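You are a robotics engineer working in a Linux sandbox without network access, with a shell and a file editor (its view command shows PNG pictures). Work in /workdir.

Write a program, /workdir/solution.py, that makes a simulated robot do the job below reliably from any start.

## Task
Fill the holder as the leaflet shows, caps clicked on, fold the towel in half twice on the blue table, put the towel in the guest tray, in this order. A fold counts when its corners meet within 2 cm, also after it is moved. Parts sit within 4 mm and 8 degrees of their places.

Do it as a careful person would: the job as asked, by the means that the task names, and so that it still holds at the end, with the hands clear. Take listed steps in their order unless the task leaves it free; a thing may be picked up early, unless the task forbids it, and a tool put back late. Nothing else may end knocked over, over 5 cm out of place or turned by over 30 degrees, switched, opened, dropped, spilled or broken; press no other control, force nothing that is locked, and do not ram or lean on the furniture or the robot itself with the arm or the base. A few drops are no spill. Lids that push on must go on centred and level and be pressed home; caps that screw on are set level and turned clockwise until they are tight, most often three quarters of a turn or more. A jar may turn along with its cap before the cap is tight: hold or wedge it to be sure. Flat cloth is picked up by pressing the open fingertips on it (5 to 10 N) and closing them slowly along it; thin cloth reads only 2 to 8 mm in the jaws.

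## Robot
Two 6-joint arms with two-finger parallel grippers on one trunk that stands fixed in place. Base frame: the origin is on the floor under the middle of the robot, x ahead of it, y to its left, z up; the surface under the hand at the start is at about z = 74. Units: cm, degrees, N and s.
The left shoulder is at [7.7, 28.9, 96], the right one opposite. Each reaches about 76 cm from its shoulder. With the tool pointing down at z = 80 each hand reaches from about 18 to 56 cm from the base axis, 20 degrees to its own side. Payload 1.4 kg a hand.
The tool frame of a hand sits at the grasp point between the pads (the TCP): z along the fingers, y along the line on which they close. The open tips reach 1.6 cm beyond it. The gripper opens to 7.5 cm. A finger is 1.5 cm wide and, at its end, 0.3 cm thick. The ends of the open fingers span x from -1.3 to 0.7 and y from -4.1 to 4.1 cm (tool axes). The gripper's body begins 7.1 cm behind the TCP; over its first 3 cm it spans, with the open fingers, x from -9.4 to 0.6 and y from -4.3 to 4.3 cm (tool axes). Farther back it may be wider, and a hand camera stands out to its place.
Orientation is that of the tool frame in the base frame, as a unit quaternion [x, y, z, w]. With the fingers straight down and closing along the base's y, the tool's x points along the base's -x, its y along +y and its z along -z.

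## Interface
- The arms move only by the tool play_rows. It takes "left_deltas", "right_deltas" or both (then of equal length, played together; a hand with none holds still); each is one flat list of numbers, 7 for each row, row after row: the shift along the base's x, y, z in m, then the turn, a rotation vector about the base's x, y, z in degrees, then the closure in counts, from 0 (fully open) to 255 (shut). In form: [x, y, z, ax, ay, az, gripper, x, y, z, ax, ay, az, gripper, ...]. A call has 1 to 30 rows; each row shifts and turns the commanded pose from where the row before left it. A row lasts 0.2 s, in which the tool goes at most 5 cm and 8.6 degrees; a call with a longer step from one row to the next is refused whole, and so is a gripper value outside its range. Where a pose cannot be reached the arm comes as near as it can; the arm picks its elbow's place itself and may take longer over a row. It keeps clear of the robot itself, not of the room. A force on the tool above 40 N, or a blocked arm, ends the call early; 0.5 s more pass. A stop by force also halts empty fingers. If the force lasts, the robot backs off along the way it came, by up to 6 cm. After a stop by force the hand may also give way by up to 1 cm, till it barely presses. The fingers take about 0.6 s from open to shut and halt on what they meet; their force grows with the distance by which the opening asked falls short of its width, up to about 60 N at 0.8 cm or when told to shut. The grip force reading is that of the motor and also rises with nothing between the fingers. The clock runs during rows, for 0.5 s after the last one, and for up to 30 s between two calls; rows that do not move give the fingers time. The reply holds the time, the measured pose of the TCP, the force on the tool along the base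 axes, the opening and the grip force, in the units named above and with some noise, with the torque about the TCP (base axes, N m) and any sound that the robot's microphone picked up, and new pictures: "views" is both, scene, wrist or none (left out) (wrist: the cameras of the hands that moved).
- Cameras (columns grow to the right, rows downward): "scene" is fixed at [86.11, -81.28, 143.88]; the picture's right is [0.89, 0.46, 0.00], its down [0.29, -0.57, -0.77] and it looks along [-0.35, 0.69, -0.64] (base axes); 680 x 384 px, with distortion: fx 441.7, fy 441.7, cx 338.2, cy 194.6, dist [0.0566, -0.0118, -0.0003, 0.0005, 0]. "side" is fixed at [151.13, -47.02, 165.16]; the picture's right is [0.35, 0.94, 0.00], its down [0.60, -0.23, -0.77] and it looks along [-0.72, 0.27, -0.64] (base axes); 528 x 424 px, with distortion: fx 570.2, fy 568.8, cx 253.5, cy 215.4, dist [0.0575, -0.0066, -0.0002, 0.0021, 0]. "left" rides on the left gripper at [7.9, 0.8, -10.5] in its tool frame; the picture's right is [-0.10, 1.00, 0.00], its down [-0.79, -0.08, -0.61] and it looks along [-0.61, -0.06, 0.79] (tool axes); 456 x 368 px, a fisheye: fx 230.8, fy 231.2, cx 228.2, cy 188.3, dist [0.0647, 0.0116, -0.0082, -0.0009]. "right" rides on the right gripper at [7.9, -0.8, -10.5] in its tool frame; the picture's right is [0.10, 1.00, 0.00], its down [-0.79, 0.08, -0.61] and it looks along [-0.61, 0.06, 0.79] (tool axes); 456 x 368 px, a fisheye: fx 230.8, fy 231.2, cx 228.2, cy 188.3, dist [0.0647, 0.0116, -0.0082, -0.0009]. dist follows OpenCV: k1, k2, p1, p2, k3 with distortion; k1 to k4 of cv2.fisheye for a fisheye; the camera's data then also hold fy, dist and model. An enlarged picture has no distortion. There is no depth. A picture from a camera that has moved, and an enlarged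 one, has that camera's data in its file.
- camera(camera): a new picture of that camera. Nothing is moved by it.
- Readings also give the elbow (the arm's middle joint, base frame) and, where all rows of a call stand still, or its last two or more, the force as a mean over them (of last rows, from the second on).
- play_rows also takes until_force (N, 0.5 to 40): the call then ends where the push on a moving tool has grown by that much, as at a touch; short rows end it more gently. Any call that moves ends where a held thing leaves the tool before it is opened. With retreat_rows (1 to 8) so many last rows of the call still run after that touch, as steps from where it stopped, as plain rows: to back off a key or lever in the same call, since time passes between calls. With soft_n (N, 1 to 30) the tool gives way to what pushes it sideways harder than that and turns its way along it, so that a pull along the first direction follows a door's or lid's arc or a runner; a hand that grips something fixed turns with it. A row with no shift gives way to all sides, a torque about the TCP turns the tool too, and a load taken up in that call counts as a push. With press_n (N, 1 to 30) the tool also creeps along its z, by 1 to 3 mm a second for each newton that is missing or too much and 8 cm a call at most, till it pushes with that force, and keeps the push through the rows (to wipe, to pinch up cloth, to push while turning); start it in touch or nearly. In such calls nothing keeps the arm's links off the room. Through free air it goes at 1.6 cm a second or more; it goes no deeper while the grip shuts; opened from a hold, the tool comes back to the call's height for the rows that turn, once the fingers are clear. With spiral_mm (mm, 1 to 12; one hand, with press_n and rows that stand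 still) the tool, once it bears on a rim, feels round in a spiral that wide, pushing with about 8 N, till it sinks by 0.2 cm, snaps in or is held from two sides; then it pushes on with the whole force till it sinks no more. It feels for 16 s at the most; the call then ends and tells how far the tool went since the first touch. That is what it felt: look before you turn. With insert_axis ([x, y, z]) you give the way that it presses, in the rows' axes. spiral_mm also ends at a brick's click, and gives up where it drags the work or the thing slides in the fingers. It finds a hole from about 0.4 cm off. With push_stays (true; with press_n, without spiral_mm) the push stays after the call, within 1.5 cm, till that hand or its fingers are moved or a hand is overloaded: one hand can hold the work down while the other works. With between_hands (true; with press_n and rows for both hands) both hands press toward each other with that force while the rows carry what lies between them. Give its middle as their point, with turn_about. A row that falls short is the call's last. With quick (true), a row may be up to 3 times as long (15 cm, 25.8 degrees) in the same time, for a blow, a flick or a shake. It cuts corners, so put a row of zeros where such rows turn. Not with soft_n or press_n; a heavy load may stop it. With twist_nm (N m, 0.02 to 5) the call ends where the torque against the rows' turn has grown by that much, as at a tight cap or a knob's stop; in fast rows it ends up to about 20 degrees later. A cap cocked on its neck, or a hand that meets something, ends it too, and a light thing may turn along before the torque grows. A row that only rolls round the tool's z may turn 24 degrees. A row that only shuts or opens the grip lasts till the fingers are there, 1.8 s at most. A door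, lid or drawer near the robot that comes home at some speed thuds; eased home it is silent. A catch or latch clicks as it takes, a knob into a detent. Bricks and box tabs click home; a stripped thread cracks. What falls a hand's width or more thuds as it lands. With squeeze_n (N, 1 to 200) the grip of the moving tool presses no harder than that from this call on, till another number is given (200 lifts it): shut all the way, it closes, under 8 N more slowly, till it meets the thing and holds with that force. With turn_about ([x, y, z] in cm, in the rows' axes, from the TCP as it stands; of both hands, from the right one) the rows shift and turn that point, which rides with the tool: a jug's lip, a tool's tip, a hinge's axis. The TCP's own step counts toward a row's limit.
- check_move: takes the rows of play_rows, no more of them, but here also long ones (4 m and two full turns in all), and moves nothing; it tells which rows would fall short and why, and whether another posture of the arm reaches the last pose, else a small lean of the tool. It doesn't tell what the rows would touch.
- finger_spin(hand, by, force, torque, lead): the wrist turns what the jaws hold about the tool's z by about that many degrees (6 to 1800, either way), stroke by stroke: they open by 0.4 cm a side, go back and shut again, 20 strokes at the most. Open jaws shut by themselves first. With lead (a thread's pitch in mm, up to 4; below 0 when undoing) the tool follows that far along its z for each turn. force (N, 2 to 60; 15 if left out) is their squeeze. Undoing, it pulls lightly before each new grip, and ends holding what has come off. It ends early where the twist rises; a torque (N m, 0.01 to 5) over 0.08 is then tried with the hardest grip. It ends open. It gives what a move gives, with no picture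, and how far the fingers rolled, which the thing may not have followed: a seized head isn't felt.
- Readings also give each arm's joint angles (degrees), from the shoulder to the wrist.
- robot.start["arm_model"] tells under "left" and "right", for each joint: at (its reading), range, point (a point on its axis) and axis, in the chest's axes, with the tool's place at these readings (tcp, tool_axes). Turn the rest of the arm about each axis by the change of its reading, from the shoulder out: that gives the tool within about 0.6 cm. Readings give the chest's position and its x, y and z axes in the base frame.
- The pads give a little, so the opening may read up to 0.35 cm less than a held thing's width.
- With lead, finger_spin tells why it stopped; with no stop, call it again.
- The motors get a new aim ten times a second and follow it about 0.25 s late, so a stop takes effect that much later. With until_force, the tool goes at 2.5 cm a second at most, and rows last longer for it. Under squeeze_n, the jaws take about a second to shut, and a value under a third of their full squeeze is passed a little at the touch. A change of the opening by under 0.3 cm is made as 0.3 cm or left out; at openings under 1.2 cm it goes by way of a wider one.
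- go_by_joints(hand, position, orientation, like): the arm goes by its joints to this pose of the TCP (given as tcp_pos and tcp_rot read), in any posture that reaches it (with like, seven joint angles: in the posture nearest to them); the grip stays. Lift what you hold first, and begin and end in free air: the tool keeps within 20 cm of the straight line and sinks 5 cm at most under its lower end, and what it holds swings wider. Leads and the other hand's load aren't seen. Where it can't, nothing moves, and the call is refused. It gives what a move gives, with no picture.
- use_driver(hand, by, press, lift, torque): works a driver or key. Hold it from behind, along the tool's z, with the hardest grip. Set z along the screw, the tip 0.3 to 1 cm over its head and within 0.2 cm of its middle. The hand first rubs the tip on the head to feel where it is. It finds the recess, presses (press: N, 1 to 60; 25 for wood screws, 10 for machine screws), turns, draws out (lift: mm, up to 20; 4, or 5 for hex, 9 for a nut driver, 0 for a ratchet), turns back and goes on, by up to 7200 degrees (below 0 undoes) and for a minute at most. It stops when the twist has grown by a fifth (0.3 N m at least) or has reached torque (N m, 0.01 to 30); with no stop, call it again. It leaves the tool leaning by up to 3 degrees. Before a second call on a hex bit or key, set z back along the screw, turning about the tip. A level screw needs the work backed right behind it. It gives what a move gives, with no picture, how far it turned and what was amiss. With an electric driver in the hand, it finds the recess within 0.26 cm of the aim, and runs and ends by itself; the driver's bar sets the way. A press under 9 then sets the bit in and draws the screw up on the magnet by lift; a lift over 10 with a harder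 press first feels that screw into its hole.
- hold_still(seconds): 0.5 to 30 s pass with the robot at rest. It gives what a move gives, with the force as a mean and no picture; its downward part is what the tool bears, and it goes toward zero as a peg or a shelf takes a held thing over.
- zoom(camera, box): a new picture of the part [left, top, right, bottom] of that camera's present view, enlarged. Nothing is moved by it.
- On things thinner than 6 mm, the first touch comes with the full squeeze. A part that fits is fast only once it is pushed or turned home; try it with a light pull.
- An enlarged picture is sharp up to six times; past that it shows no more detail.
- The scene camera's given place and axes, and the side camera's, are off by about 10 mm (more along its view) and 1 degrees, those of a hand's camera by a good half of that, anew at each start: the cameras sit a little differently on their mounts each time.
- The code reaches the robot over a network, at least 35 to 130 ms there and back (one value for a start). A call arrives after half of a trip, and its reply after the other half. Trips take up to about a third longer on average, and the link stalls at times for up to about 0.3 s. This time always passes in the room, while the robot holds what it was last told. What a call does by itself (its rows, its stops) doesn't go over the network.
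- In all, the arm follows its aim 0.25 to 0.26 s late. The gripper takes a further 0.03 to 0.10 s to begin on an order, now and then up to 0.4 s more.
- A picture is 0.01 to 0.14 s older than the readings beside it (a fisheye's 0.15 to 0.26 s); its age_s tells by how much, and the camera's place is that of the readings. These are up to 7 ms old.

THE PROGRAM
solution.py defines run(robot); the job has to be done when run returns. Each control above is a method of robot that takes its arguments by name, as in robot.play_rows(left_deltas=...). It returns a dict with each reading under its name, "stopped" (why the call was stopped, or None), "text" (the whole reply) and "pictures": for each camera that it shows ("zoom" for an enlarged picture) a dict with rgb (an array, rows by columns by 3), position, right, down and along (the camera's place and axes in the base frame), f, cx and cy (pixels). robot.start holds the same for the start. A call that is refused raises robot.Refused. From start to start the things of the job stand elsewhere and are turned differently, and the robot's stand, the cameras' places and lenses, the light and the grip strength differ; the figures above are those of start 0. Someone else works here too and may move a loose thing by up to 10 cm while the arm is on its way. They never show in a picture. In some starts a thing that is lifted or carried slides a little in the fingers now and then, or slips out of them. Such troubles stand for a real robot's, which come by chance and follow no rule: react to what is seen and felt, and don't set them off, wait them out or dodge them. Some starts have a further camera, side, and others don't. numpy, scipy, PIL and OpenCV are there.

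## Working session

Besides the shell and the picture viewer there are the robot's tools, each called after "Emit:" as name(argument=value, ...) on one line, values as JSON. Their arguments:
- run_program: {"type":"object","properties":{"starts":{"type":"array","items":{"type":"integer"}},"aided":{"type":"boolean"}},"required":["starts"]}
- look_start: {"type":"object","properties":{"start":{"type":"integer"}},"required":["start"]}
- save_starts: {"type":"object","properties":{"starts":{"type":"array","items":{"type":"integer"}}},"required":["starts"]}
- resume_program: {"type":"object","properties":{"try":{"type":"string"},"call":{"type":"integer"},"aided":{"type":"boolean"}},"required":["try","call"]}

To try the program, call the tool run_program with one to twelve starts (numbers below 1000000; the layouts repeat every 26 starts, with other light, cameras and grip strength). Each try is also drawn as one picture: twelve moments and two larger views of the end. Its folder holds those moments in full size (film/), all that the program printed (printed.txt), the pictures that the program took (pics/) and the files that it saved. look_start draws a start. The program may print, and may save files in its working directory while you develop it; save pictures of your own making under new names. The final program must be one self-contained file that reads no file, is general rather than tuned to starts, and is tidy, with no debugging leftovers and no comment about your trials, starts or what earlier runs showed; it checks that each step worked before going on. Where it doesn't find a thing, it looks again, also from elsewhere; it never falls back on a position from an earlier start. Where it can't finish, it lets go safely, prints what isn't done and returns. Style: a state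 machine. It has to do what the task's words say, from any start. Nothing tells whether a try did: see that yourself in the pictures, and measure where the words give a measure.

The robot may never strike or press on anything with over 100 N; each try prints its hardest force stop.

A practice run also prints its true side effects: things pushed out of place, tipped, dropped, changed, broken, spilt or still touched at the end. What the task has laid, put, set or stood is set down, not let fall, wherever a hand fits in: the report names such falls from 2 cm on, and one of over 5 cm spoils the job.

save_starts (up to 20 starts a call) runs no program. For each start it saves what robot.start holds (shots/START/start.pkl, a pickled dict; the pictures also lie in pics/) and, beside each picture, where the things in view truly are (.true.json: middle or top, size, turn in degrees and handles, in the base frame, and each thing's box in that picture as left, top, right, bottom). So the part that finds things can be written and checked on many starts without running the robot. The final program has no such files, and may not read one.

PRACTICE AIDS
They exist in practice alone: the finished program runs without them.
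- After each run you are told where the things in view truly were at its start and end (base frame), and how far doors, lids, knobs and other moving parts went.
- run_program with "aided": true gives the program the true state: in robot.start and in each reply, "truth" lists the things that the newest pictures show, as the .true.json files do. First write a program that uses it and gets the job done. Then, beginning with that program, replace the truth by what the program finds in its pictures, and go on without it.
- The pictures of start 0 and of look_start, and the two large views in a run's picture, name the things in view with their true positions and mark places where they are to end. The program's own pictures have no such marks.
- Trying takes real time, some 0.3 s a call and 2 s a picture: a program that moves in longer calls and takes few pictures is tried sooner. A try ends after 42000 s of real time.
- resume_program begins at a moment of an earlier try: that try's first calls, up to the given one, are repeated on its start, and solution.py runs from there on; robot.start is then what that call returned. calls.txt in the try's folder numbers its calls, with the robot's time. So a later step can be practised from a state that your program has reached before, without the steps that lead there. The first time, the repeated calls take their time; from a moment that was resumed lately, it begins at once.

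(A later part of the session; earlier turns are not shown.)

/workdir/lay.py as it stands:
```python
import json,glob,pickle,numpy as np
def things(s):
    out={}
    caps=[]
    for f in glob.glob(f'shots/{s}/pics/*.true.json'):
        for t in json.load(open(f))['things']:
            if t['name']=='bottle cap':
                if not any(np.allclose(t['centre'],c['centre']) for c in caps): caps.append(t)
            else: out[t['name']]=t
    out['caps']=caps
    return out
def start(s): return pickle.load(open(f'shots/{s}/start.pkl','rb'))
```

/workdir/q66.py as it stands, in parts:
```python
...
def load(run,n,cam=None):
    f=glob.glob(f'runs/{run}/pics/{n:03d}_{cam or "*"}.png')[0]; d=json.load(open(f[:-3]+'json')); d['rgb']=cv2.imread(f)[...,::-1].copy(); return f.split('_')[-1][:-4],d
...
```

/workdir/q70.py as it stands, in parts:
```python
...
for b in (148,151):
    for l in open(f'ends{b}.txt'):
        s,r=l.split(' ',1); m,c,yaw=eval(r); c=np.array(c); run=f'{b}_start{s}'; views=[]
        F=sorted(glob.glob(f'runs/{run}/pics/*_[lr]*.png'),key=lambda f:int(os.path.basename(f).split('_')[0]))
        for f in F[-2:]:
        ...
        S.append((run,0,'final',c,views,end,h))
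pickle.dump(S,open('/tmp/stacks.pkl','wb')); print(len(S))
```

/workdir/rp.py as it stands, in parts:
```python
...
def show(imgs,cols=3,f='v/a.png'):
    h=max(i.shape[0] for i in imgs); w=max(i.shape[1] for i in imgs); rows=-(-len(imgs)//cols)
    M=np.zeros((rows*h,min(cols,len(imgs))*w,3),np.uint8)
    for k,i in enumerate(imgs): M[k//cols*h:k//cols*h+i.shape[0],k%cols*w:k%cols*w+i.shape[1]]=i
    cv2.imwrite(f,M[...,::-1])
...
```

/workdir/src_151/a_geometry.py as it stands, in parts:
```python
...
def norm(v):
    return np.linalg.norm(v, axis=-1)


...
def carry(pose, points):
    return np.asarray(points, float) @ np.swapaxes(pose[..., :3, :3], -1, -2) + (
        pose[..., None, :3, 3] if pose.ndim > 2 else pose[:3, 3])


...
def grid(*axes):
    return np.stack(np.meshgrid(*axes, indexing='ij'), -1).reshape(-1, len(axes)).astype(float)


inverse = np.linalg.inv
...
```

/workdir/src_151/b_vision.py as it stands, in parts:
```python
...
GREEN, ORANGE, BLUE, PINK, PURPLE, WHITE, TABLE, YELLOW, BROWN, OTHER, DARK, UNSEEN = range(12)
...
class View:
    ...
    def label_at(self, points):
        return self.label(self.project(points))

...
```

View /workdir/v/b.png

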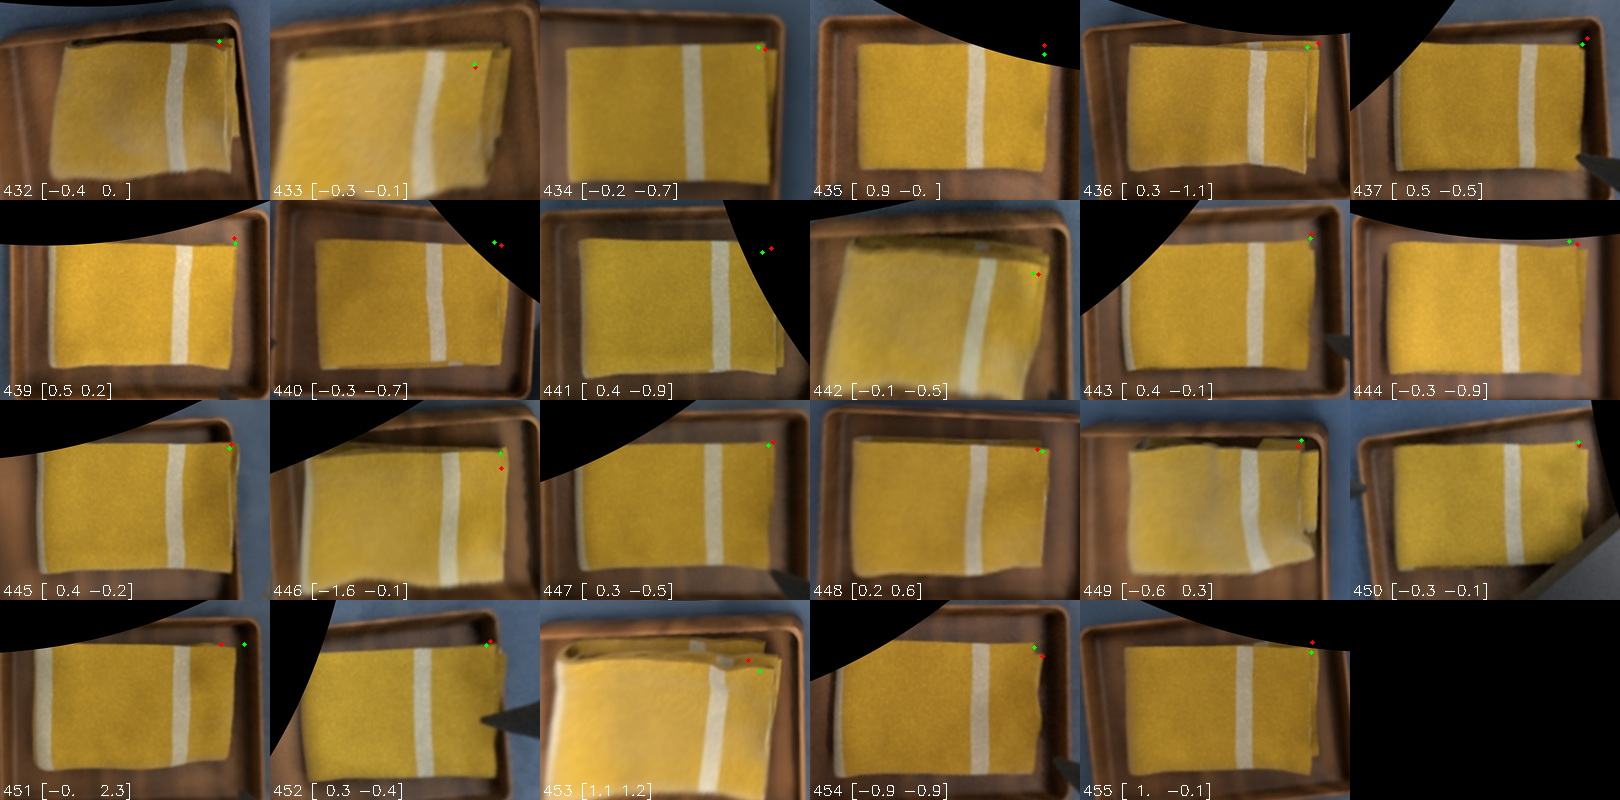

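```bash
cd /workdir && cat > q72.py <<'E'
from rp import *
S=pickle.load(open('/tmp/stacks.pkl','rb')); R=[]
def meas(v,end,floor):
    xs,ys=np.arange(1.5,11.1,.5),np.arange(-26,4,.1)
    lab=lambda z:v.label_at(carry(end.pose,grid(xs,ys*end.side,[floor+z]))).reshape(len(xs),len(ys))
    top,mid=lab(2.4),lab(1.6); out=[]
    for x,t,m in zip(xs,top,mid):
        w=np.isin(t,(WHITE,OTHER))&(abs(ys+6.5)<3.5)
        if not 8<w.sum()<30: continue
        cloth=np.isin(m,(YELLOW,WHITE,OTHER)); i=np.flatnonzero(~cloth&(ys<-14))
        if not len(i) or m[i[-1]]>=DARK: continue
        y=np.flatnonzero((m!=YELLOW)&(ys<-14))[-1]
        out.append((x,ys[w].mean(),ys[i[-1]],ys[y]-ys[i[-1]]))
    if len(out)<6: return None
    out=np.array(out); e=carry(inverse(end.pose),v.eye)*(1,end.side,1); x,s,c,wd=np.median(out,0); tb=(e[1]-c)/(e[2]-floor-1.6)
    return s-c,tb,wd,(e[0]-6)/e[2],np.polyfit(out[:,0],out[:,1]-out[:,2],1)[0]*10
for run,n,st,c,views,end,_ in S:
    d=c[:,2].argmax(); q=(carry(inverse(end.pose),c)*(1,end.side,1))[[d^1,3-(d^1),3-d,d]]
    M=[m for m in (meas(v,end,.5*(st!='stow')) for v in views if v.fisheye) if m]
    adj=max(norm((q[i]-q[j])[:2]) for i,j in((0,1),(2,3),(0,3),(1,2)))
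    if len(sys.argv)>1 and st==sys.argv[1]: print(run[-3:],st,'%.1f'%adj,(q[3]-q[0])[:2].round(1),*np.round(M,2))
    R+=[(('stow','finish','final').index(st),*(q[3]-q[0])[:2],*m) for m in M]
R=np.array(R)
for k in range(3):
    r=R[R[:,0]==k]
    for name,X in (('dist',r[:,[3,4]]),('dist+slope',r[:,[3,4,7]]),('white',r[:,[5,4]]),('all',r[:,3:8])):
        X=np.c_[X,np.ones(len(X))]; w=np.linalg.lstsq(X,r[:,2],rcond=None)[0]; print(k,len(r),name,w,'rms %.2f of %.2f'%((X@w-r[:,2]).std(),r[:,2].std()))
    X=np.c_[r[:,3:8],np.ones(len(X))]; w=np.linalg.lstsq(X,r[:,1],rcond=None)[0]; print('   x',w,'rms %.2f of %.2f'%((X@w-r[:,1]).std(),r[:,1].std()))
E
python q72.py finish
```

```text
271 finish 1.0 [ 0.5 -0.3] [12.45  1.05  0.6  -1.3  -0.67] [12.45  0.93  0.5  -1.07 -0.32]
271 finish 0.8 [-0.3  0.3] [14.6   1.09  0.8  -1.21 -0.39] [14.3   0.97  0.7  -0.99 -0.43]
272 finish 1.4 [-0.6 -0.2] [14.25  0.19  1.1  -0.35  0.26] [14.3   0.16  1.1  -0.12  0.24]
272 finish 1.3 [0.3 0. ] [12.45  0.14  0.   -0.29  0.11] [12.35  0.19  0.   -0.06  0.55]
272 finish 2.2 [2.1 0.6] [12.68  0.21  0.   -0.36 -0.76] [12.7   0.19  0.   -0.12 -0.62]
272 finish 1.5 [-0.9  0.3] [12.8   0.28  0.   -0.39 -0.12] [12.75  0.21  0.   -0.16 -0.04]
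274 finish 1.0 [0.4 0.2] [12.85  1.37  0.8  -1.22 -0.32] [12.5   1.16  0.4  -0.97 -0.49]
274 finish 1.7 [-0.  -0.4] [14.1   1.29  0.7  -1.32  0.01] [14.03  1.12  0.6  -1.06  0.41]
276 finish 1.7 [-0.2 -0.1] [12.7   0.27  0.3  -1.24  0.78] [11.9  1.   0.3 -0.8  0.2]
276 finish 2.4 [-0.8  1.4] [13.4   1.55  0.   -0.61 -0.99] [13.7   1.1   0.4  -0.81 -0.05]
276 finish 1.5 [1.1 0.7] [12.8   0.56  0.4  -1.23 -0.07] [13.03  1.23  0.3  -0.67 -0.15]
278 finish 1.3 [0.5 1. ] [14.3   0.27  1.    0.1   0.08] [14.3   0.35  1.   -0.06  0.12]
279 finish 1.1 [1.  0.2] [12.25  0.37  0.   -0.09 -0.17] [12.3   0.38  0.    0.11 -0.18]
279 finish 1.5 [-1.2 -0.2] [12.65  0.29  0.   -0.06  2.41] [12.53  0.28  0.    0.13  2.5 ]
282 finish 1.4 [ 0.6 -0.6] [12.    0.38  0.   -0.1   0.38] [11.95  0.38  0.    0.11  0.29]
282 finish 1.3 [ 0.1 -0.2] [12.45  0.36  0.   -0.11  0.02] [12.35  0.35  0.    0.09  0.12]
282 finish 1.0 [0.1 0.6] [12.65  0.38  0.   -0.11  0.31] [12.73  0.37  0.    0.09  0.28]
282 finish 1.3 [0.6 0.5] [14.05  0.4   0.7  -0.12 -0.08] [14.08  0.39  0.7   0.08  0.03]
284 finish 1.4 [0.7 0.4] [12.5   0.45  0.   -0.09 -0.11] [12.45  0.34  0.    0.09 -0.22]
284 finish 1.1 [1.  0.1] [13.9   0.44  0.4  -0.08  0.06] [13.8   0.36  0.6   0.11  0.01]
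284 finish 1.6 [1.3 0.7] [14.2   0.46  0.6  -0.09 -0.59] [14.13  0.35  0.7   0.11 -0.54]
284 finish 1.1 [0.  0.2] [14.18  0.45  0.7  -0.07  0.1 ] [14.3   0.35  0.8   0.12  0.16]
286 finish 1.4 [-0.6 -0.8] [14.15  0.94  0.6  -1.2   0.29] [14.15  0.82  0.65 -0.97  0.3 ]
286 finish 1.8 [-0.5  1.4] [12.8   0.96  0.4  -1.26 -0.25] [12.78  0.83  0.3  -1.01 -0.05]
286 finish 1.2 [-1.   0.6] [14.43  0.94  0.9  -1.19  0.3 ] [14.3   0.81  0.9  -0.97 -0.04]
293 finish 1.7 [-0.6  1.6] [10.95  1.15  0.3  -0.96  2.08] [10.88  1.06  0.   -0.77  2.02]
293 finish 0.9 [0.4 0.1] [12.7   1.47  0.6  -0.99  0.63] [12.43  1.29  0.4  -0.75  0.23]
294 finish 1.0 [-0.1  0.8] [12.65  0.39  0.   -0.04 -0.23] [12.7   0.4   0.    0.16 -0.32]
294 finish 1.5 [-0.2  1.1] [12.73  0.33  0.   -0.04 -0.36] [12.73  0.3   0.    0.13 -0.31]
294 finish 1.1 [-0.2 -0.1] [12.55  0.31  0.    0.02 -0.11] [12.45  0.31  0.    0.18 -0.15] [12.63  1.    0.   -0.92 -0.09]
0 68 dist [-0.01 -0.17 -0.71] rms 0.51 of 0.51
0 68 dist+slope [-0.02 -0.21 -0.81 -0.64] rms 0.43 of 0.51
0 68 white [ 0.43 -0.25 -1.05] rms 0.50 of 0.51
0 68 all [-0.14 -0.2   0.99  0.32 -0.79  0.41] rms 0.41 of 0.51
   x [-0.21 -0.13  0.36 -0.01 -1.01  2.84] rms 0.40 of 0.55
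1 61 dist [-0.06  0.17  0.95] rms 0.57 of 0.57
1 61 dist+slope [-0.08  0.16 -0.1   1.26] rms 0.56 of 0.57
1 61 white [-0.17  0.21  0.26] rms 0.57 of 0.57
1 61 all [-0.08  0.45  0.03  0.29 -0.09  1.17] rms 0.56 of 0.57
   x [-0.47 -0.2   0.91  0.42 -0.65  6.36] rms 0.59 of 0.74
2 46 dist [ 0.2  -0.06 -2.85] rms 0.68 of 0.73
2 46 dist+slope [ 0.2  -0.02 -0.05 -2.79] rms 0.68 of 0.73
2 46 white [ 0.8   0.24 -0.65] rms 0.58 of 0.73
2 46 all [-0.65  1.53  1.96  0.03 -0.33  6.98] rms 0.47 of 0.73
   x [-0.13  1.02  0.16  0.72 -0.84  1.45] rms 0.47 of 0.61
```

```bash
cd /workdir && for r in runs/11[6-9]_* runs/12[0-9]_* runs/13[0-7]_* runs/10[7-9]_* runs/11[0-3]_*; do echo "$r: $(grep -h 'VARIANT\|RESULT' $r/printed.txt $r/log.txt 2>/dev/null | head -2 | cut -c1-150 | tr '\n' ' ') $(head -c 260 $r/printed.txt | tr '\n' ' ')"; done; sed -n '/^_CAP=/,$p' runs/137_*/solution.py; cat variants.txt | tail -30
```

```text
runs/116_start276:  276 pause=1 0 1.4/1.4 a [0. 0. 0.3] bcd [-0.4 0.1 0.9] [0.4 0.1 1.5] [-0.1 -1.3 2.1] right gap 1.16 p 0.9/0.9 a [0.3 -0.7 0.5] bcd [-0.1 0.9 1.2] [0.3 0.8 2.2] [0.3 0.7 3.9] nip [3.1 -1.3 0.4] lean 29 tilt 27.5 l 0.9/1.0 a [1.1 -1.8 1.8] bcd [0. 0.6 3.1] [0.4 
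runs/117_start276:  276 code='grip(along=1.9)' 0 1.4/1.4 a [0. 0. 0.3] bcd [-0.4 0.1 0.9] [0.4 0.1 1.5] [-0.1 -1.3 2.1] right gap 0.93 p 1.4/1.1 a [0.3 -0.8 0.6] bcd [-0.5 0.5 1.1] [0.3 1.1 1.7] [-0.4 1.4 3.3] nip [1.9 -0.9 0.3] lean 31 tilt 35.0 l 0.8/0.6 a [1.1 -2.7 2.5] bcd [-
runs/118_start276:  276 code='grip(along=2.3)' 0 1.4/1.4 a [0. 0. 0.3] bcd [-0.4 0.1 0.9] [0.4 0.1 1.5] [-0.1 -1.3 2.1] right gap 1.16 p 1.3/2.1 a [0.4 -0.7 0.3] bcd [0.1 1.3 0.7] [0.9 1.9 3.1] [-0. 1.2 3.5] nip [2.6 -1.1 0.2] lean 34 tilt 27.5 l 1.4/1.6 a [1. -2.1 1.8] bcd [0. 0
runs/119_start276:  276 code='grip(along=3.8)' 0 1.4/1.4 a [0. 0. 0.3] bcd [-0.4 0.1 0.9] [0.4 0.1 1.5] [-0.1 -1.3 2.1] right gap 1.13 p 1.0/1.0 a [1.2 0.3 0.3] bcd [-0.3 0.9 1.6] [-0. 0.5 2.4] [-0.4 -0.1 4.2] nip [4. -1.3 0.3] lean 29 tilt 27.5 l 0.7/0.8 a [2.4 -0.7 1.7] bcd [-0
runs/120_start276:  276 code='grip(along=1.9)',rel=[(0,0.5,0.7,28,0),(0,0,1.6,28,3),(0,3,3.5,28,3)] 0 1.4/1.4 a [0. 0. 0.3] bcd [-0.4 0.1 0.9] [0.4 0.1 1.5] [-0.1 -1.3 2.1] right gap 1.13 p 1.1/1.3 a [0.2 -1. 0.3] bcd [-0.4 0.3 0.9] [0.2 1.3 2. ] [-0.5 0.9 3.2] nip [1.8 -1.1 0.3]
runs/121_start276:  276 code='grip(along=1.9)',rel=[(0,0,0.3,0,4),(0,2.5,2.5,15,4)] 0 1.4/1.4 a [0. 0. 0.3] bcd [-0.4 0.1 0.9] [0.4 0.1 1.5] [-0.1 -1.3 2.1] right gap 0.93 p 1.3/1.2 a [0.4 -0.9 0.5] bcd [-0.5 0.4 0.9] [0.1 1.2 2. ] [-0.4 1.2 3.4] nip [2.1 -1.2 0.3] lean 31 tilt 3
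runs/122_start276:  276 code='grip(along=3.8)',rel=[(0,0.5,0.7,28,0),(0,0,1.6,28,3),(0,3,3.5,28,3)] 0 1.4/1.4 a [0. 0. 0.3] bcd [-0.4 0.1 0.9] [0.4 0.1 1.5] [-0.1 -1.3 2.1] right gap 1.13 p 0.9/0.6 a [0.7 0.5 0.2] bcd [-0.2 0.9 1.1] [0.1 0.6 1.9] [-0.1 0.6 4. ] nip [3.9 -1. 0.2] 
runs/123_start276:  276 code='grip(along=1.9)' 0 1.4/1.4 a [0. 0. 0.3] bcd [-0.4 0.1 0.9] [0.4 0.1 1.5] [-0.1 -1.3 2.1] right gap 0.96 p 1.3/1.4 a [0.3 -0.7 0.6] bcd [-0.5 0.5 1. ] [0.2 1.4 2.1] [-0.4 1.3 3.2] nip [1.9 -0.9 0.3] lean 38 tilt 35.0 l 1.1/1.1 a [0.7 -2.9 2.7] bcd [-
runs/124_start276:  276 code='grip(along=1.9)' 0 1.4/1.4 a [0. 0. 0.3] bcd [-0.4 0.1 0.9] [0.4 0.1 1.5] [-0.1 -1.3 2.1] right gap 0.96 p 1.5/1.4 a [0.4 -1. 0.5] bcd [-0.5 0.6 1. ] [0.1 1.4 2. ] [-0.5 1.4 3.2] nip [2. -1.1 0.3] lean 38 tilt 35.0 l 1.4/1.1 a [0.8 -2.9 2.7] bcd [-0.
runs/125_start276:  276 code='grip(along=2.9)' 0 1.4/1.4 a [0. 0. 0.3] bcd [-0.4 0.1 0.9] [0.4 0.1 1.5] [-0.1 -1.3 2.1] right gap 1.13 p 1.1/0.9 a [0.3 -0.3 0.3] bcd [-0.2 0.9 0.9] [0.3 0.8 1.8] [0.2 1.1 3.6] nip [3. -1. 0.2] lean 38 tilt 35.0 l 0.3/0.2 a [1. -1.9 1.7] bcd [-0.2 
runs/126_start276:  276 code='grip(along=1.9);lay()' 0 1.4/1.4 a [0. 0. 0.3] bcd [-0.4 0.1 0.9] [0.4 0.1 1.5] [-0.1 -1.3 2.1] right gap 0.93 p 1.5/1.1 a [0.5 -0.8 0.6] bcd [-0.5 0.6 1.1] [0.1 1.1 1.8] [-0.6 1.4 3.2] nip [2. -0.9 0.3] lean 38 tilt 35.0 l 2.2/1.6 a [0.2 -3. 2.2] bc
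runs/127_start276:  276 code='grip(along=1.9);lay(h=3.2,lean=85,pre=(6,65))' 0 1.4/1.4 a [0. 0. 0.3] bcd [-0.4 0.1 0.9] [0.4 0.1 1.5] [-0.1 -1.3 2.1] right gap 0.96 p 1.3/1.3 a [0.4 -1.2 0.5] bcd [-0.5 0.5 1. ] [0.2 1.3 1.9] [-0.4 1.3 3.4] nip [2.1 -1.2 0.3] lean 39 tilt 27.5 l 2
runs/128_start276:  276 code='grip(along=2.9);lay()' 0 1.4/1.4 a [0. 0. 0.3] bcd [-0.4 0.1 0.9] [0.4 0.1 1.5] [-0.1 -1.3 2.1] right gap 1.13 p 1.1/0.9 a [0.3 -0.3 0.4] bcd [-0.2 0.8 1. ] [0.3 0.8 1.8] [0.3 1.1 3.6] nip [3. -1. 0.3] lean 38 tilt 35.0 l 2.2/1.4 a [0.2 -2.4 1.7] bcd
runs/129_start276:  276 code='grip(along=1.9);lay(h=2,lean=0,pre=(4.5,15),out=(2,3,20))' 0 1.4/1.4 a [0. 0. 0.3] bcd [-0.4 0.1 0.9] [0.4 0.1 1.5] [-0.1 -1.3 2.1] right gap 0.96 p 1.3/1.3 a [0.5 -0.9 0.6] bcd [-0.5 0.5 1. ] [0.1 1.3 2.1] [-0.4 1.2 3.2] nip [2. -1. 0.3] lean 38 til
runs/130_start276:  276 code='grip(along=1.9);lay(h=1.3,lean=20,end=-2,pre=(5.2,39))',rel=[(0,0.5,0.7,28,0),(0,0,1.6,28,3),(0,3,3.5,28,3)] 0 1.4/1.4 a [0. 0. 0.3] bcd [-0.4 0.1 0.9] [0.4 0.1 1.5] [-0.1 -1.3 2.1] right gap 0.96 p 1.3/1.3 a [0.3 -0.9 0.6] bcd [-0.5 0.5 1.1] [0.2 1.
runs/131_start276:  276 code='grip(along=1.9,drag=0.2);lay(h=2,lean=20,pre=(5.2,35),out=(2.5,2.5,10))' 0 1.4/1.4 a [0. 0. 0.3] bcd [-0.4 0.1 0.9] [0.4 0.1 1.5] [-0.1 -1.3 2.1] right gap 1.13 p 1.6/1.7 a [0.3 -1.6 0.4] bcd [-0.3 0.4 1. ] [0.5 1.7 3. ] [-0.5 0.9 3.2] nip [2. -2.1 0
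runs/132_start276:  276 code='grip(along=1.9,drag=0.25);lay()' 0 1.4/1.4 a [0. 0. 0.3] bcd [-0.4 0.1 0.9] [0.4 0.1 1.5] [-0.1 -1.3 2.1] right gap 1.16 p 1.6/1.8 a [0.4 -1.6 0.3] bcd [-0.3 0.4 1. ] [0.6 1.7 3. ] [-0.5 0.9 3.2] nip [2.1 -2. 0.3] lean 37 tilt 35.0 l 1.9/1.6 a [0.8 -
runs/133_start276:  276 code='grip(along=1.5,drag=0.25);lay()' 0 1.4/1.4 a [0. 0. 0.3] bcd [-0.4 0.1 0.9] [0.4 0.1 1.5] [-0.1 -1.3 2.1] right gap 1.07 p 1.1/1.0 a [0.3 -1.5 0.4] bcd [-0.3 0.4 1. ] [0.2 1. 1.9] [-0.5 1. 3.3] nip [1.6 -1.8 0.3] lean 36 tilt 35.0 l 0.6/0.5 a [0.9 -3
runs/134_start276:  276 code='grip(along=2.9,drag=0.25);lay()' 0 1.4/1.4 a [0. 0. 0.3] bcd [-0.4 0.1 0.9] [0.4 0.1 1.5] [-0.1 -1.3 2.1] right gap 1.1 p 1.2/0.9 a [0.4 -1.2 0.4] bcd [-0.2 0.9 1. ] [0.3 0.9 2. ] [0.3 1.2 3.8] nip [3.1 -1.8 0.3] lean 36 tilt 35.0 l 0.4/0.5 a [1.4 -2
runs/135_start276:  276 code='grip(along=3.7,drag=0.25);lay()' 0 1.4/1.4 a [0. 0. 0.3] bcd [-0.4 0.1 0.9] [0.4 0.1 1.5] [-0.1 -1.3 2.1] right gap 1.1 p 0.9/0.6 a [1.1 -0.5 0.3] bcd [-0.2 0.9 1.1] [-0.1 0.6 2.1] [-0.5 0.4 3.9] nip [3.9 -1.9 0.3] lean 36 tilt 35.0 l 1.6/1.9 a [2.8 
runs/136_start258:  258 code='grip(along=2.9,drag=0.25);lay(end=-3)' 0 1.7/1.4 a [0. 0. 0.3] bcd [-0.1 -0.2 1.2] [0.1 0.1 1.9] [-0. -1.6 2.2] right gap 1.17 p 1.5/1.2 a [1.1 -0.3 0.3] bcd [-0.2 0.7 1.3] [-0.1 1. 2.1] [-0.7 -0.4 3.5] nip [2.4 -1.6 0.1] lean 36 tilt -10.0 l 2.2/2.1
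runs/137_start258:  258 code='grip(along=2.0,drag=0.25);lay(end=-3)' 0 1.7/1.4 a [0. 0. 0.3] bcd [-0.1 -0.2 1.2] [0.1 0.1 1.9] [-0. -1.6 2.2] right gap 1.17 p 1.3/1.6 a [0.3 -1.6 0.5] bcd [0.1 0.9 1.2] [0.3 1.6 2. ] [-0.1 0.4 3.6] nip [1.3 -1.9 0.1] lean 37 tilt -10.0 l 1.9/1.6 a
runs/107_start258:  258 along=3 0 1.7/1.4 a [0.  0.  0.3] bcd [-0.1 -0.2  1.2] [0.1 0.1 1.9] [-0.  -1.6  2.2] right gap 1.26 nip [ 2.3 -0.9  0.2] p 1.3/1.7 a [ 0.5 -0.5  0.3] bcd [0.1 0.7 1. ] [0.5 1.6 1.4] [0.  1.3 4.2] tilt -10.0 l 1.0/1.0 a [-0.3 -3.9  1.6] bcd [-0.2  0.5  2.9
runs/108_start258:  258 along=7.5 0 1.7/1.4 a [0.  0.  0.3] bcd [-0.1 -0.2  1.2] [0.1 0.1 1.9] [-0.  -1.6  2.2] right gap 1.32 nip [ 6.1 -0.9  0.1] p 1.7/1.5 a [1.6 2.9 0.3] bcd [-0.2  0.   0.8] [-0.3  0.3  1.4] [-1.1 -1.2  3. ] tilt 5.0 l 3.7/3.0 a [2.1 0.2 0.8] bcd [-0.9 -0.3  
runs/109_start258:  258 along=5,op=6.2 0 1.7/1.4 a [0.  0.  0.3] bcd [-0.1 -0.2  1.2] [0.1 0.1 1.9] [-0.  -1.6  2.2] right gap 1.2 nip [ 4.  -0.5  0.1] p 1.6/1.0 a [1.6 2.2 0.3] bcd [-0.7 -0.2  1.6] [-0.9  0.2  2.8] [-1.  -1.2  2.7] tilt -2.5 l 2.0/1.4 a [ 0.8 -2.2  2. ] bcd [-0.
runs/110_start258:  258 along=3.2 0 1.7/1.4 a [0.  0.  0.3] bcd [-0.1 -0.2  1.2] [0.1 0.1 1.9] [-0.  -1.6  2.2] right gap 1.26 nip [ 2.7 -0.8  0.2] p 1.1/1.2 a [1.1 0.4 0.2] bcd [-0.2  0.5  0.7] [0.1 1.2 1.3] [-0.7  0.4  4.2] tilt -10.0 l 2.2/1.7 a [ 0.  -1.8  1.7] bcd [-0.4  0.3
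runs/111_start258:  258 along=3.2,op=6.5 0 1.7/1.4 a [0.  0.  0.3] bcd [-0.1 -0.2  1.2] [0.1 0.1 1.9] [-0.  -1.6  2.2] right gap 1.17 nip [ 2.6 -0.7  0.2] p 1.4/1.5 a [1.3 0.6 0.2] bcd [-0.2  1.1  1.7] [-0.3  1.   4. ] [-0.8 -0.3  3.5] tilt -10.0 l 1.5/1.8 a [-0.1 -1.8  1.8] bcd 
runs/112_start258:  258 along=3.2,op=6.5,runup=15.5,hang=70,down=45 0 1.7/1.4 a [0.  0.  0.3] bcd [-0.1 -0.2  1.2] [0.1 0.1 1.9] [-0.  -1.6  2.2] right gap 1.17 nip [ 2.3 -1.9  1. ] p 1.3/1.4 a [ 0.6 -1.   1. ] bcd [0.2 0.7 2.2] [0.4 0.5 4.9] [-0.1 -0.7  4.3] tilt -2.5 l 1.5/1.6 
runs/113_start258:  258 along=3.2,op=6.5,runup=12,hang=70,down=45 0 1.7/1.4 a [0.  0.  0.3] bcd [-0.1 -0.2  1.2] [0.1 0.1 1.9] [-0.  -1.6  2.2] right gap 1.14 nip [ 2.5 -2.   1. ] p 1.7/1.4 a [ 0.8 -1.1  1.1] bcd [0.1 0.6 2.4] [0.3 0.9 3.3] [-0.3 -0.7  4.3] tilt -2.5 l 1.6/1.4 a 
_CAP=2700

V=dict(open=4.,pause=0)
def shot(job,c,half,tag):
    for cam in job.link.fixed_cameras[-1:]:
        v=_TR[cam]=_TR.get(cam) or View(job.link.picture(cam))
        px=v.project(c); s=half*v.scale(c); box=np.clip(np.r_[px-s,px+s],0,np.r_[v.size,v.size])
        cv2.imwrite('z%04d_%s.png'%(ncall(),tag),job.link.call('zoom',camera=cam,box=[int(b) for b in box])['pictures']['zoom']['rgb'][...,::-1])
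def offsets(tag,K,o,arm=None):
    q=carry(inverse(K.pose),TC()[o])*(1,K.side,1)
    more=('nip',(carry(inverse(K.pose),nip_of(arm))*(1,K.side,1)).round(1),'lean',round(np.degrees(np.arcsin(abs(arm.pose[2,1]))))) if arm else ()
    print(tag,'%.1f/%.1f'%(norm((q-np.roll(q,1,0))[:,:2]).max(),norm((q-np.roll(q,2,0))[:,:2]).max()),re.sub(r'\[ ','[',re.sub(' +',' ',' '.join(map(str,('a',q[0].round(1),'bcd',*(q[1:]-q[0]*(1,1,0)).round(1),*more))))))
def main(robot):
    job,state=resumed(robot); arms=job.arms
    lines=open('/workdir/variants.txt').read().strip().split('\n'); mine=[l for l in lines if l.startswith(str(_START))][0]; lines.remove(mine)
    open('/workdir/variants.txt','w').write('\n'.join(lines)+'\n')
    V.update(eval('dict(%s)'%mine[4:])); print(mine); exec(V.get('code',''),globals())
    for f in V.get('use','').split(): exec(open('/workdir/'+f+'.py').read(),globals())
    K=job.ends[1]; s=K.side; shot(job,carry(K.pose,[6,-s*6,0]),12,'before'); o=np.argsort(TC()[:,2]); K=Corner(flat_pose(*TC()[o[0],:2],K.heading),s); offsets('0',K,o)
    global release,take_hold
    th,rl=take_hold,release
    def take_hold(p):
        th(p); print(p.arm.hand,'gap',p.arm.gap); offsets('p',K,o,p.arm)
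    def release(arms,*a):
        arm=arms[0]; C=_sys._getframe(1).f_locals['corner']; P=_sys._getframe(1).f_locals['poses']; at=carry(C.pose,[3,-s*3,1.5])
        offsets('l',C,o,arm)
        if V['pause']: arm.link.call('hold_still',seconds=V['pause']); offsets('w',C,o,arm)
        shot(job,at,9,'laid')
        if 'rel' in V:
            R0=np.array([[STACK_GRIP.along,-2,1.3,0,0]]); at_=lambda r:C.frames(R0+(*r[:4],0))[0]@inverse(C.frames(R0)[0])@P[-2]
            R=np.r_[[[0,0,0,0,0]],V['rel']]
            for a,b in zip(R[:-1],R[1:]):
                Q=np.linspace(a,b,6)[1:]
                r=arm.link.play({arm:arm.rows(np.concatenate([[arm.command],arm.linkage.tool(arm.aim_for(np.array([at_(r) for r in Q])))]),Q[:,4])})
                if r['stopped']: print(r['stopped'][:70])
                offsets('r',C,o,arm)
            shot(job,at,9,'open'); arm.rise(1.5)
        else: rl(arms,*a)
        shot(job,at,9,'free'); offsets('F',C,o)
    look_at_tray(arms)
    arm,st=take_stack(arms,job.ends[1]); print('tilt',TILTS[st]); shot(job,nip_of(arm)-6*UP,12,'hang'); lay_stack(arm,s,st)
    arm.park()
def keep(*a): pass
def grip(**k):
    global STACK_GRIP,LIFT_STACK
    STACK_GRIP=EdgeGrip(**{**dict(layers=4, along=2.9, opening=6.5, lean=26, rest=1.2, press=12.0, drag=0.6, rows=15, bulk=0.6),**k}); LIFT_STACK=stack_lifting_stroke(STACK_GRIP)
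def lay(h=2,lean=20,end=-3.5,out=(2,2.5,10),pre=(5.2,35)):
    global stack_laying_stroke
    def stack_laying_stroke(run_up):
        rest = np.array([1, 0.955, 0.85, 0.715, 0.57, 0.36, 0.17, 0])
        lay = stroke(STACK_GRIP.along + np.minimum(6.4 * rest, 5.6), end - run_up * rest, [25.5, 21.5, 19.5, 17, 14, 9.5, pre[0], h],
                 [35,37,39,41,44,48,pre[1],lean], [EASY] + [8] * 6 + [FIRM])
        return np.r_[lay, lay[-1:] + (0, *out, 3)]
```

```bash
cd /workdir && cat > q73.py <<'E'
from rp import *
T=[]
for b in (148,151):
    for l in open(f'ends{b}.txt'):
        s,r=l.split(' ',1); run=f'{b}_start{s}'
        F=sorted(glob.glob(f'runs/{run}/pics/*_[lr]*.png'),key=lambda f:int(os.path.basename(f).split('_')[0]))
        im=cv2.resize(cv2.imread(F[int(sys.argv[1])])[:290,:400,::-1],None,fx=.66,fy=.66,interpolation=cv2.INTER_AREA); cv2.putText(im,'%s L%d'%(s,int(s)%26),(2,186),0,.5,(255,255,255),2); T.append(im)
show(T,6)
S=pickle.load(open('/tmp/stacks.pkl','rb'))
for k in ('stow','finish','final'):
    Q=[]
    for run,n,st,c,views,end,_ in S:
        d=c[:,2].argmax(); q=(carry(inverse(end.pose),c)*(1,end.side,1))[[d^1,3-(d^1),3-d,d]][:,:2]
        if st==k: Q.append(np.r_[q[1]-q[0],q[2]-q[3],q[3]-q[0],q[2]-q[1]])
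    print(k,'b-a c-d d-a c-b',np.mean(Q,0),np.std(Q,0))
E
python q73.py -3
```

```text
stow b-a c-d d-a c-b [ 0.28  0.16 -0.07  1.18  0.31 -0.94 -0.03  0.08] [0.3  0.32 0.47 0.27 0.55 0.5  0.5  0.26]
finish b-a c-d d-a c-b [ 0.3   0.97  0.11  0.89  0.12  0.33 -0.06  0.25] [0.44 0.43 0.49 0.39 0.74 0.58 0.52 0.33]
final b-a c-d d-a c-b [ 0.32  0.68  0.29  0.89  0.06 -0.14  0.03  0.08] [0.53 0.35 0.38 0.42 0.61 0.73 0.56 0.51]
```

View /workdir/v/a.png

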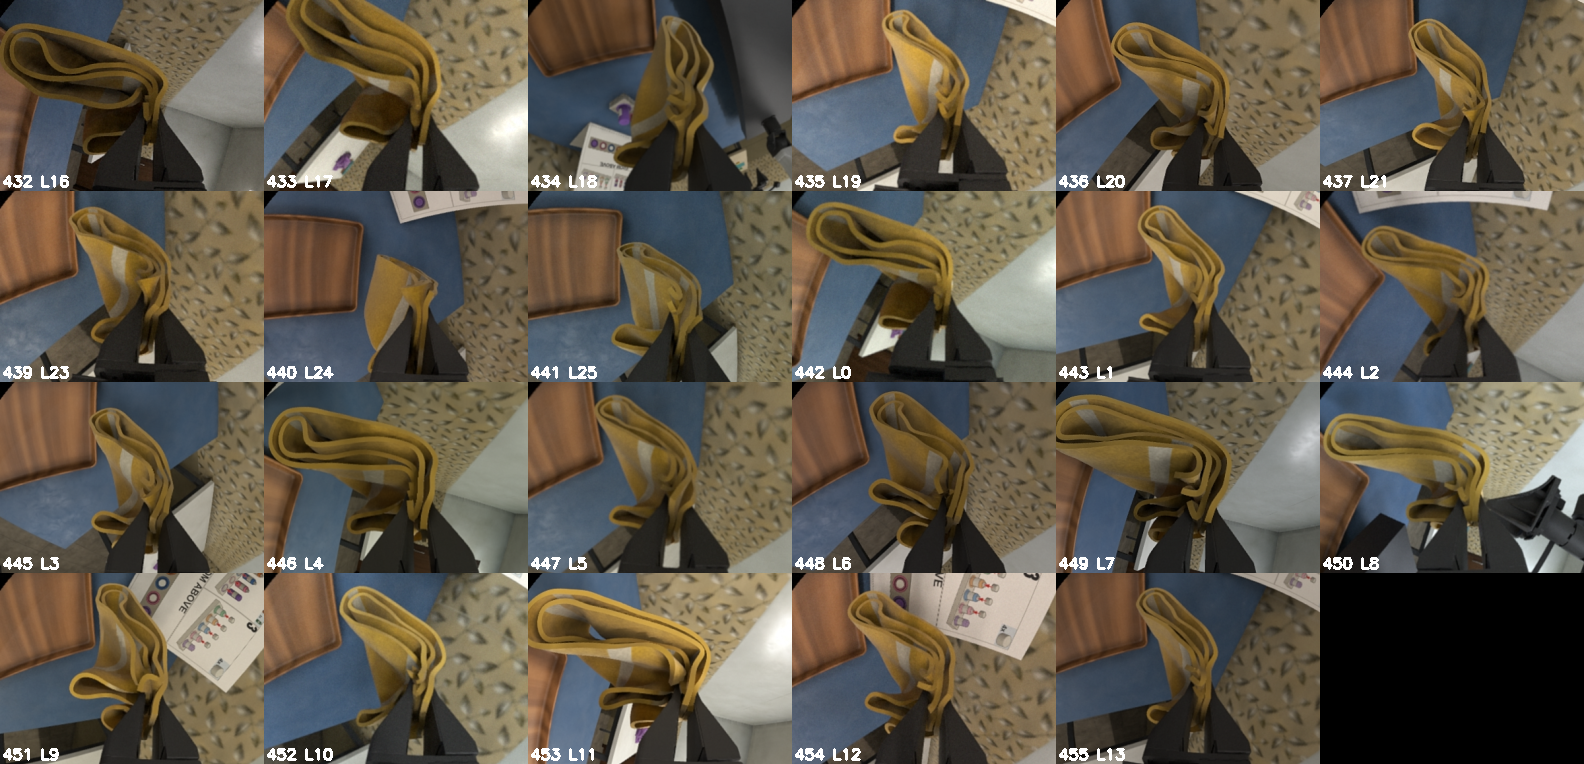

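```bash
cd /workdir && cat > q74.py <<'E'
from rp import *
T=[]
for s in (451,453,448,454,452,447):
    run=f'151_start{s}'
    F=sorted(glob.glob(f'runs/{run}/pics/*_[lr]*.png'),key=lambda f:int(os.path.basename(f).split('_')[0]))
    im=cv2.resize(cv2.imread(F[-3])[70:270,80:290,::-1],None,fx=2.4,fy=2.4,interpolation=cv2.INTER_CUBIC); im=np.clip(im*1.35,0,255).astype(np.uint8); cv2.putText(im,str(s),(2,20),0,.7,(255,255,255),2); T.append(im)
show(T,3)
E
python q74.py
```

```text
(no output)
```

View /workdir/v/a.png

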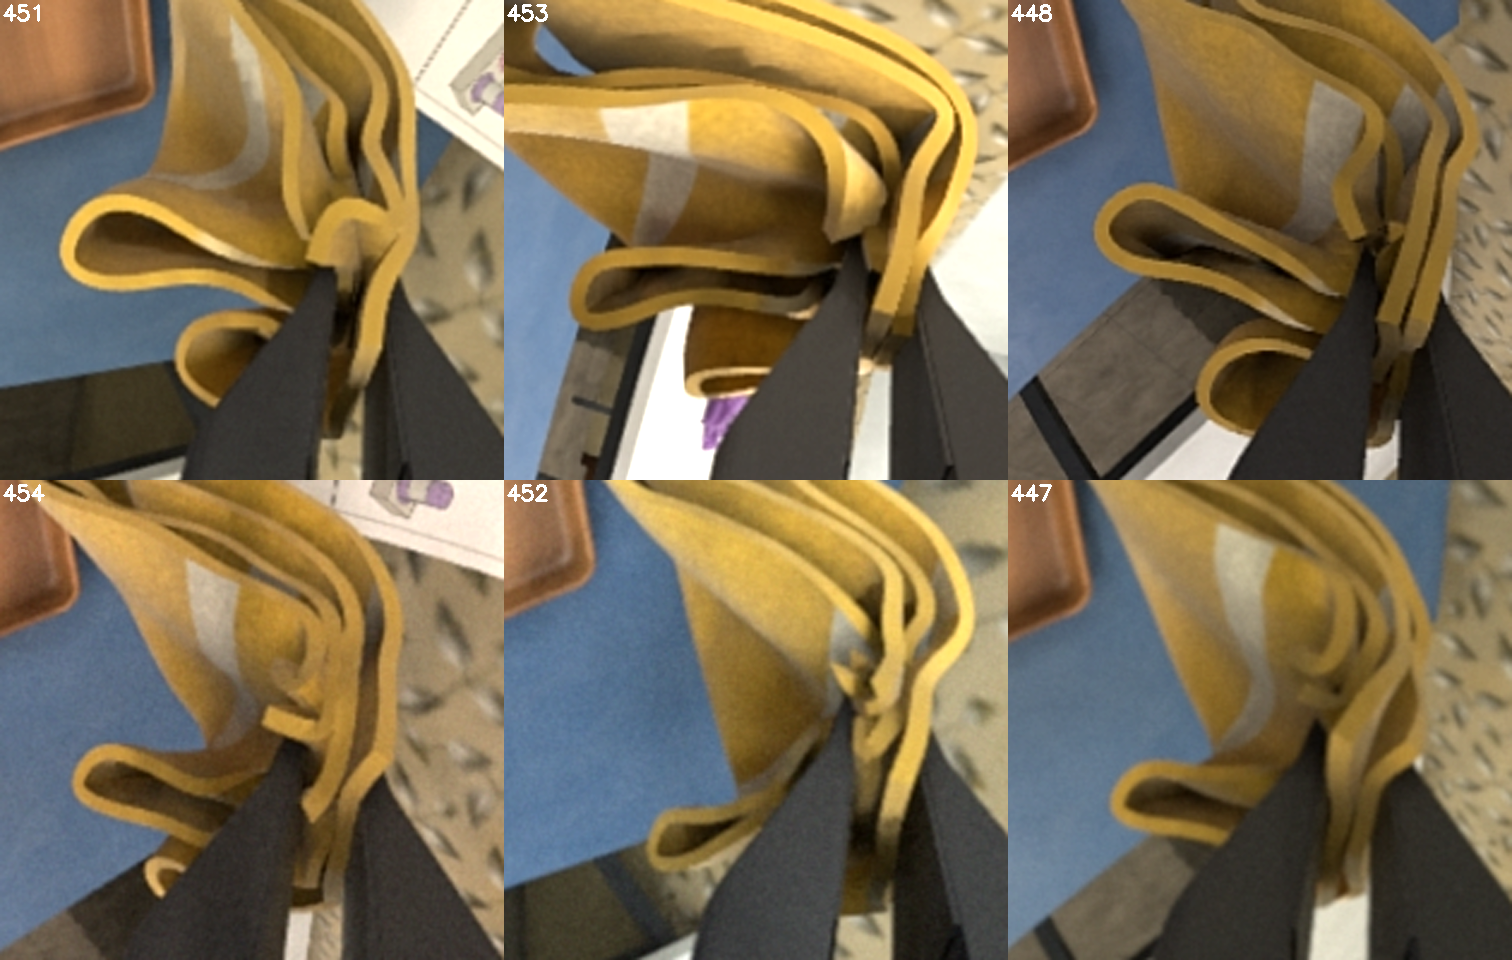

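```bash
cd /workdir && ls && grep -n "SETBACKS" src/*.py && wc -l solution.py && diff solution.py solution_151.py && echo same
```

```text
__pycache__
base.py
build.py
cal1.py
cal2.py
cal_obs.pkl
cd.py
colstat.py
core.py
crop.py
crop2.py
cs.py
cy.py
dev.py
e1.py
e2.py
ed.py
ends115.txt
ends148.txt
ends151.txt
f1.py
f2.py
fin.py
ft.py
ft2.py
go1
hdr.py
lay.py
lg
lint.py
lk.py
log.txt
lw
map.py
mj.py
mj_new.txt
mj_old.txt
mjall
mk.py
mock.py
mock2.py
mont.py
ms.py
mv.py
old.txt
old_g_towel.py
p1.py
p10.py
p11.py
p12.py
p13.py
p2.py
p3.py
p4.py
p5.py
p6.py
p7.py
p8.py
p9.py
pf.py
pics
q1.py
q10.py
q11.py
q12.py
q13.py
q14.py
q15.py
q16.py
q17.py
q18.py
q19.py
q2.py
q20.py
q21.py
q22.py
q23.py
q24.py
q25.py
q26.py
q27.py
q28.py
q29.py
q3.py
q30.py
q31.py
q32.py
q33.py
q34.py
q35.py
q36.py
q37.py
q38.py
q39.py
q4.py
q40.py
q41.py
q42.py
q43.py
q44.py
q45.py
q46.py
q47.py
q48.py
q49.py
q5.py
q50.py
q51.py
q52.py
q53.py
q54.py
q55.py
q56.py
q57.py
q58.py
q6.py
q60.py
q61.py
q62.py
q63.py
q64.py
q65.py
q65.txt
q66.py
q67.py
q68.py
q69.py
q7.py
q70.py
q71.py
q72.py
q73.py
q74.py
q8.py
q9.py
r1.py
r2.py
r3.py
r3all
r4.py
resume.txt
rp.py
runs
s1.py
s10.py
s11.py
s12.py
s13.py
s14.py
s15.py
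s16.py
s17.py
s18.py
s19.py
s2.py
s20.py
s21.py
s22.py
s23.py
s24.py
s3.py
s4.py
s5.py
s6.py
s7.py
s8.py
s9.py
see.py
sh1
shots
solution.py
solution_115.py
solution_138.py
solution_146.py
solution_148.py
solution_151.py
src
src_016
src_058
src_061
src_062
src_063
src_078
src_080
src_093
src_113
src_114
src_115
src_138
src_141
src_142
src_146
src_148
src_151
st.py
start0
steps.pkl
surveys.txt
t1.py
t2.py
tb.py
tb2.py
tb3.py
tl
tr.py
tw.py
v
variants.txt
vw.py
wh.py
x1.py
x10.py
x11.py
x12.py
x13.py
x2.py
x3.py
x4.py
x5.py
x6.py
x7.py
x8.py
x9.py
x_fold1.py
x_transfer.py
xh.py
xv.py
src/i_folding.py:8:SETBACKS = np.array([(-0.1, -0.35), (0.6, -1.1)])
src/i_folding.py:229:    def follow(rows, speed, setbacks=SETBACKS):
src/i_folding.py:234:    follow(FIRST_FOLD[:-4], 2, 0 * SETBACKS)
src/i_folding.py:245:        follow(FIRST_FOLD[[-4]], 1.5, 0 * SETBACKS)
3344 solution.py
same
```

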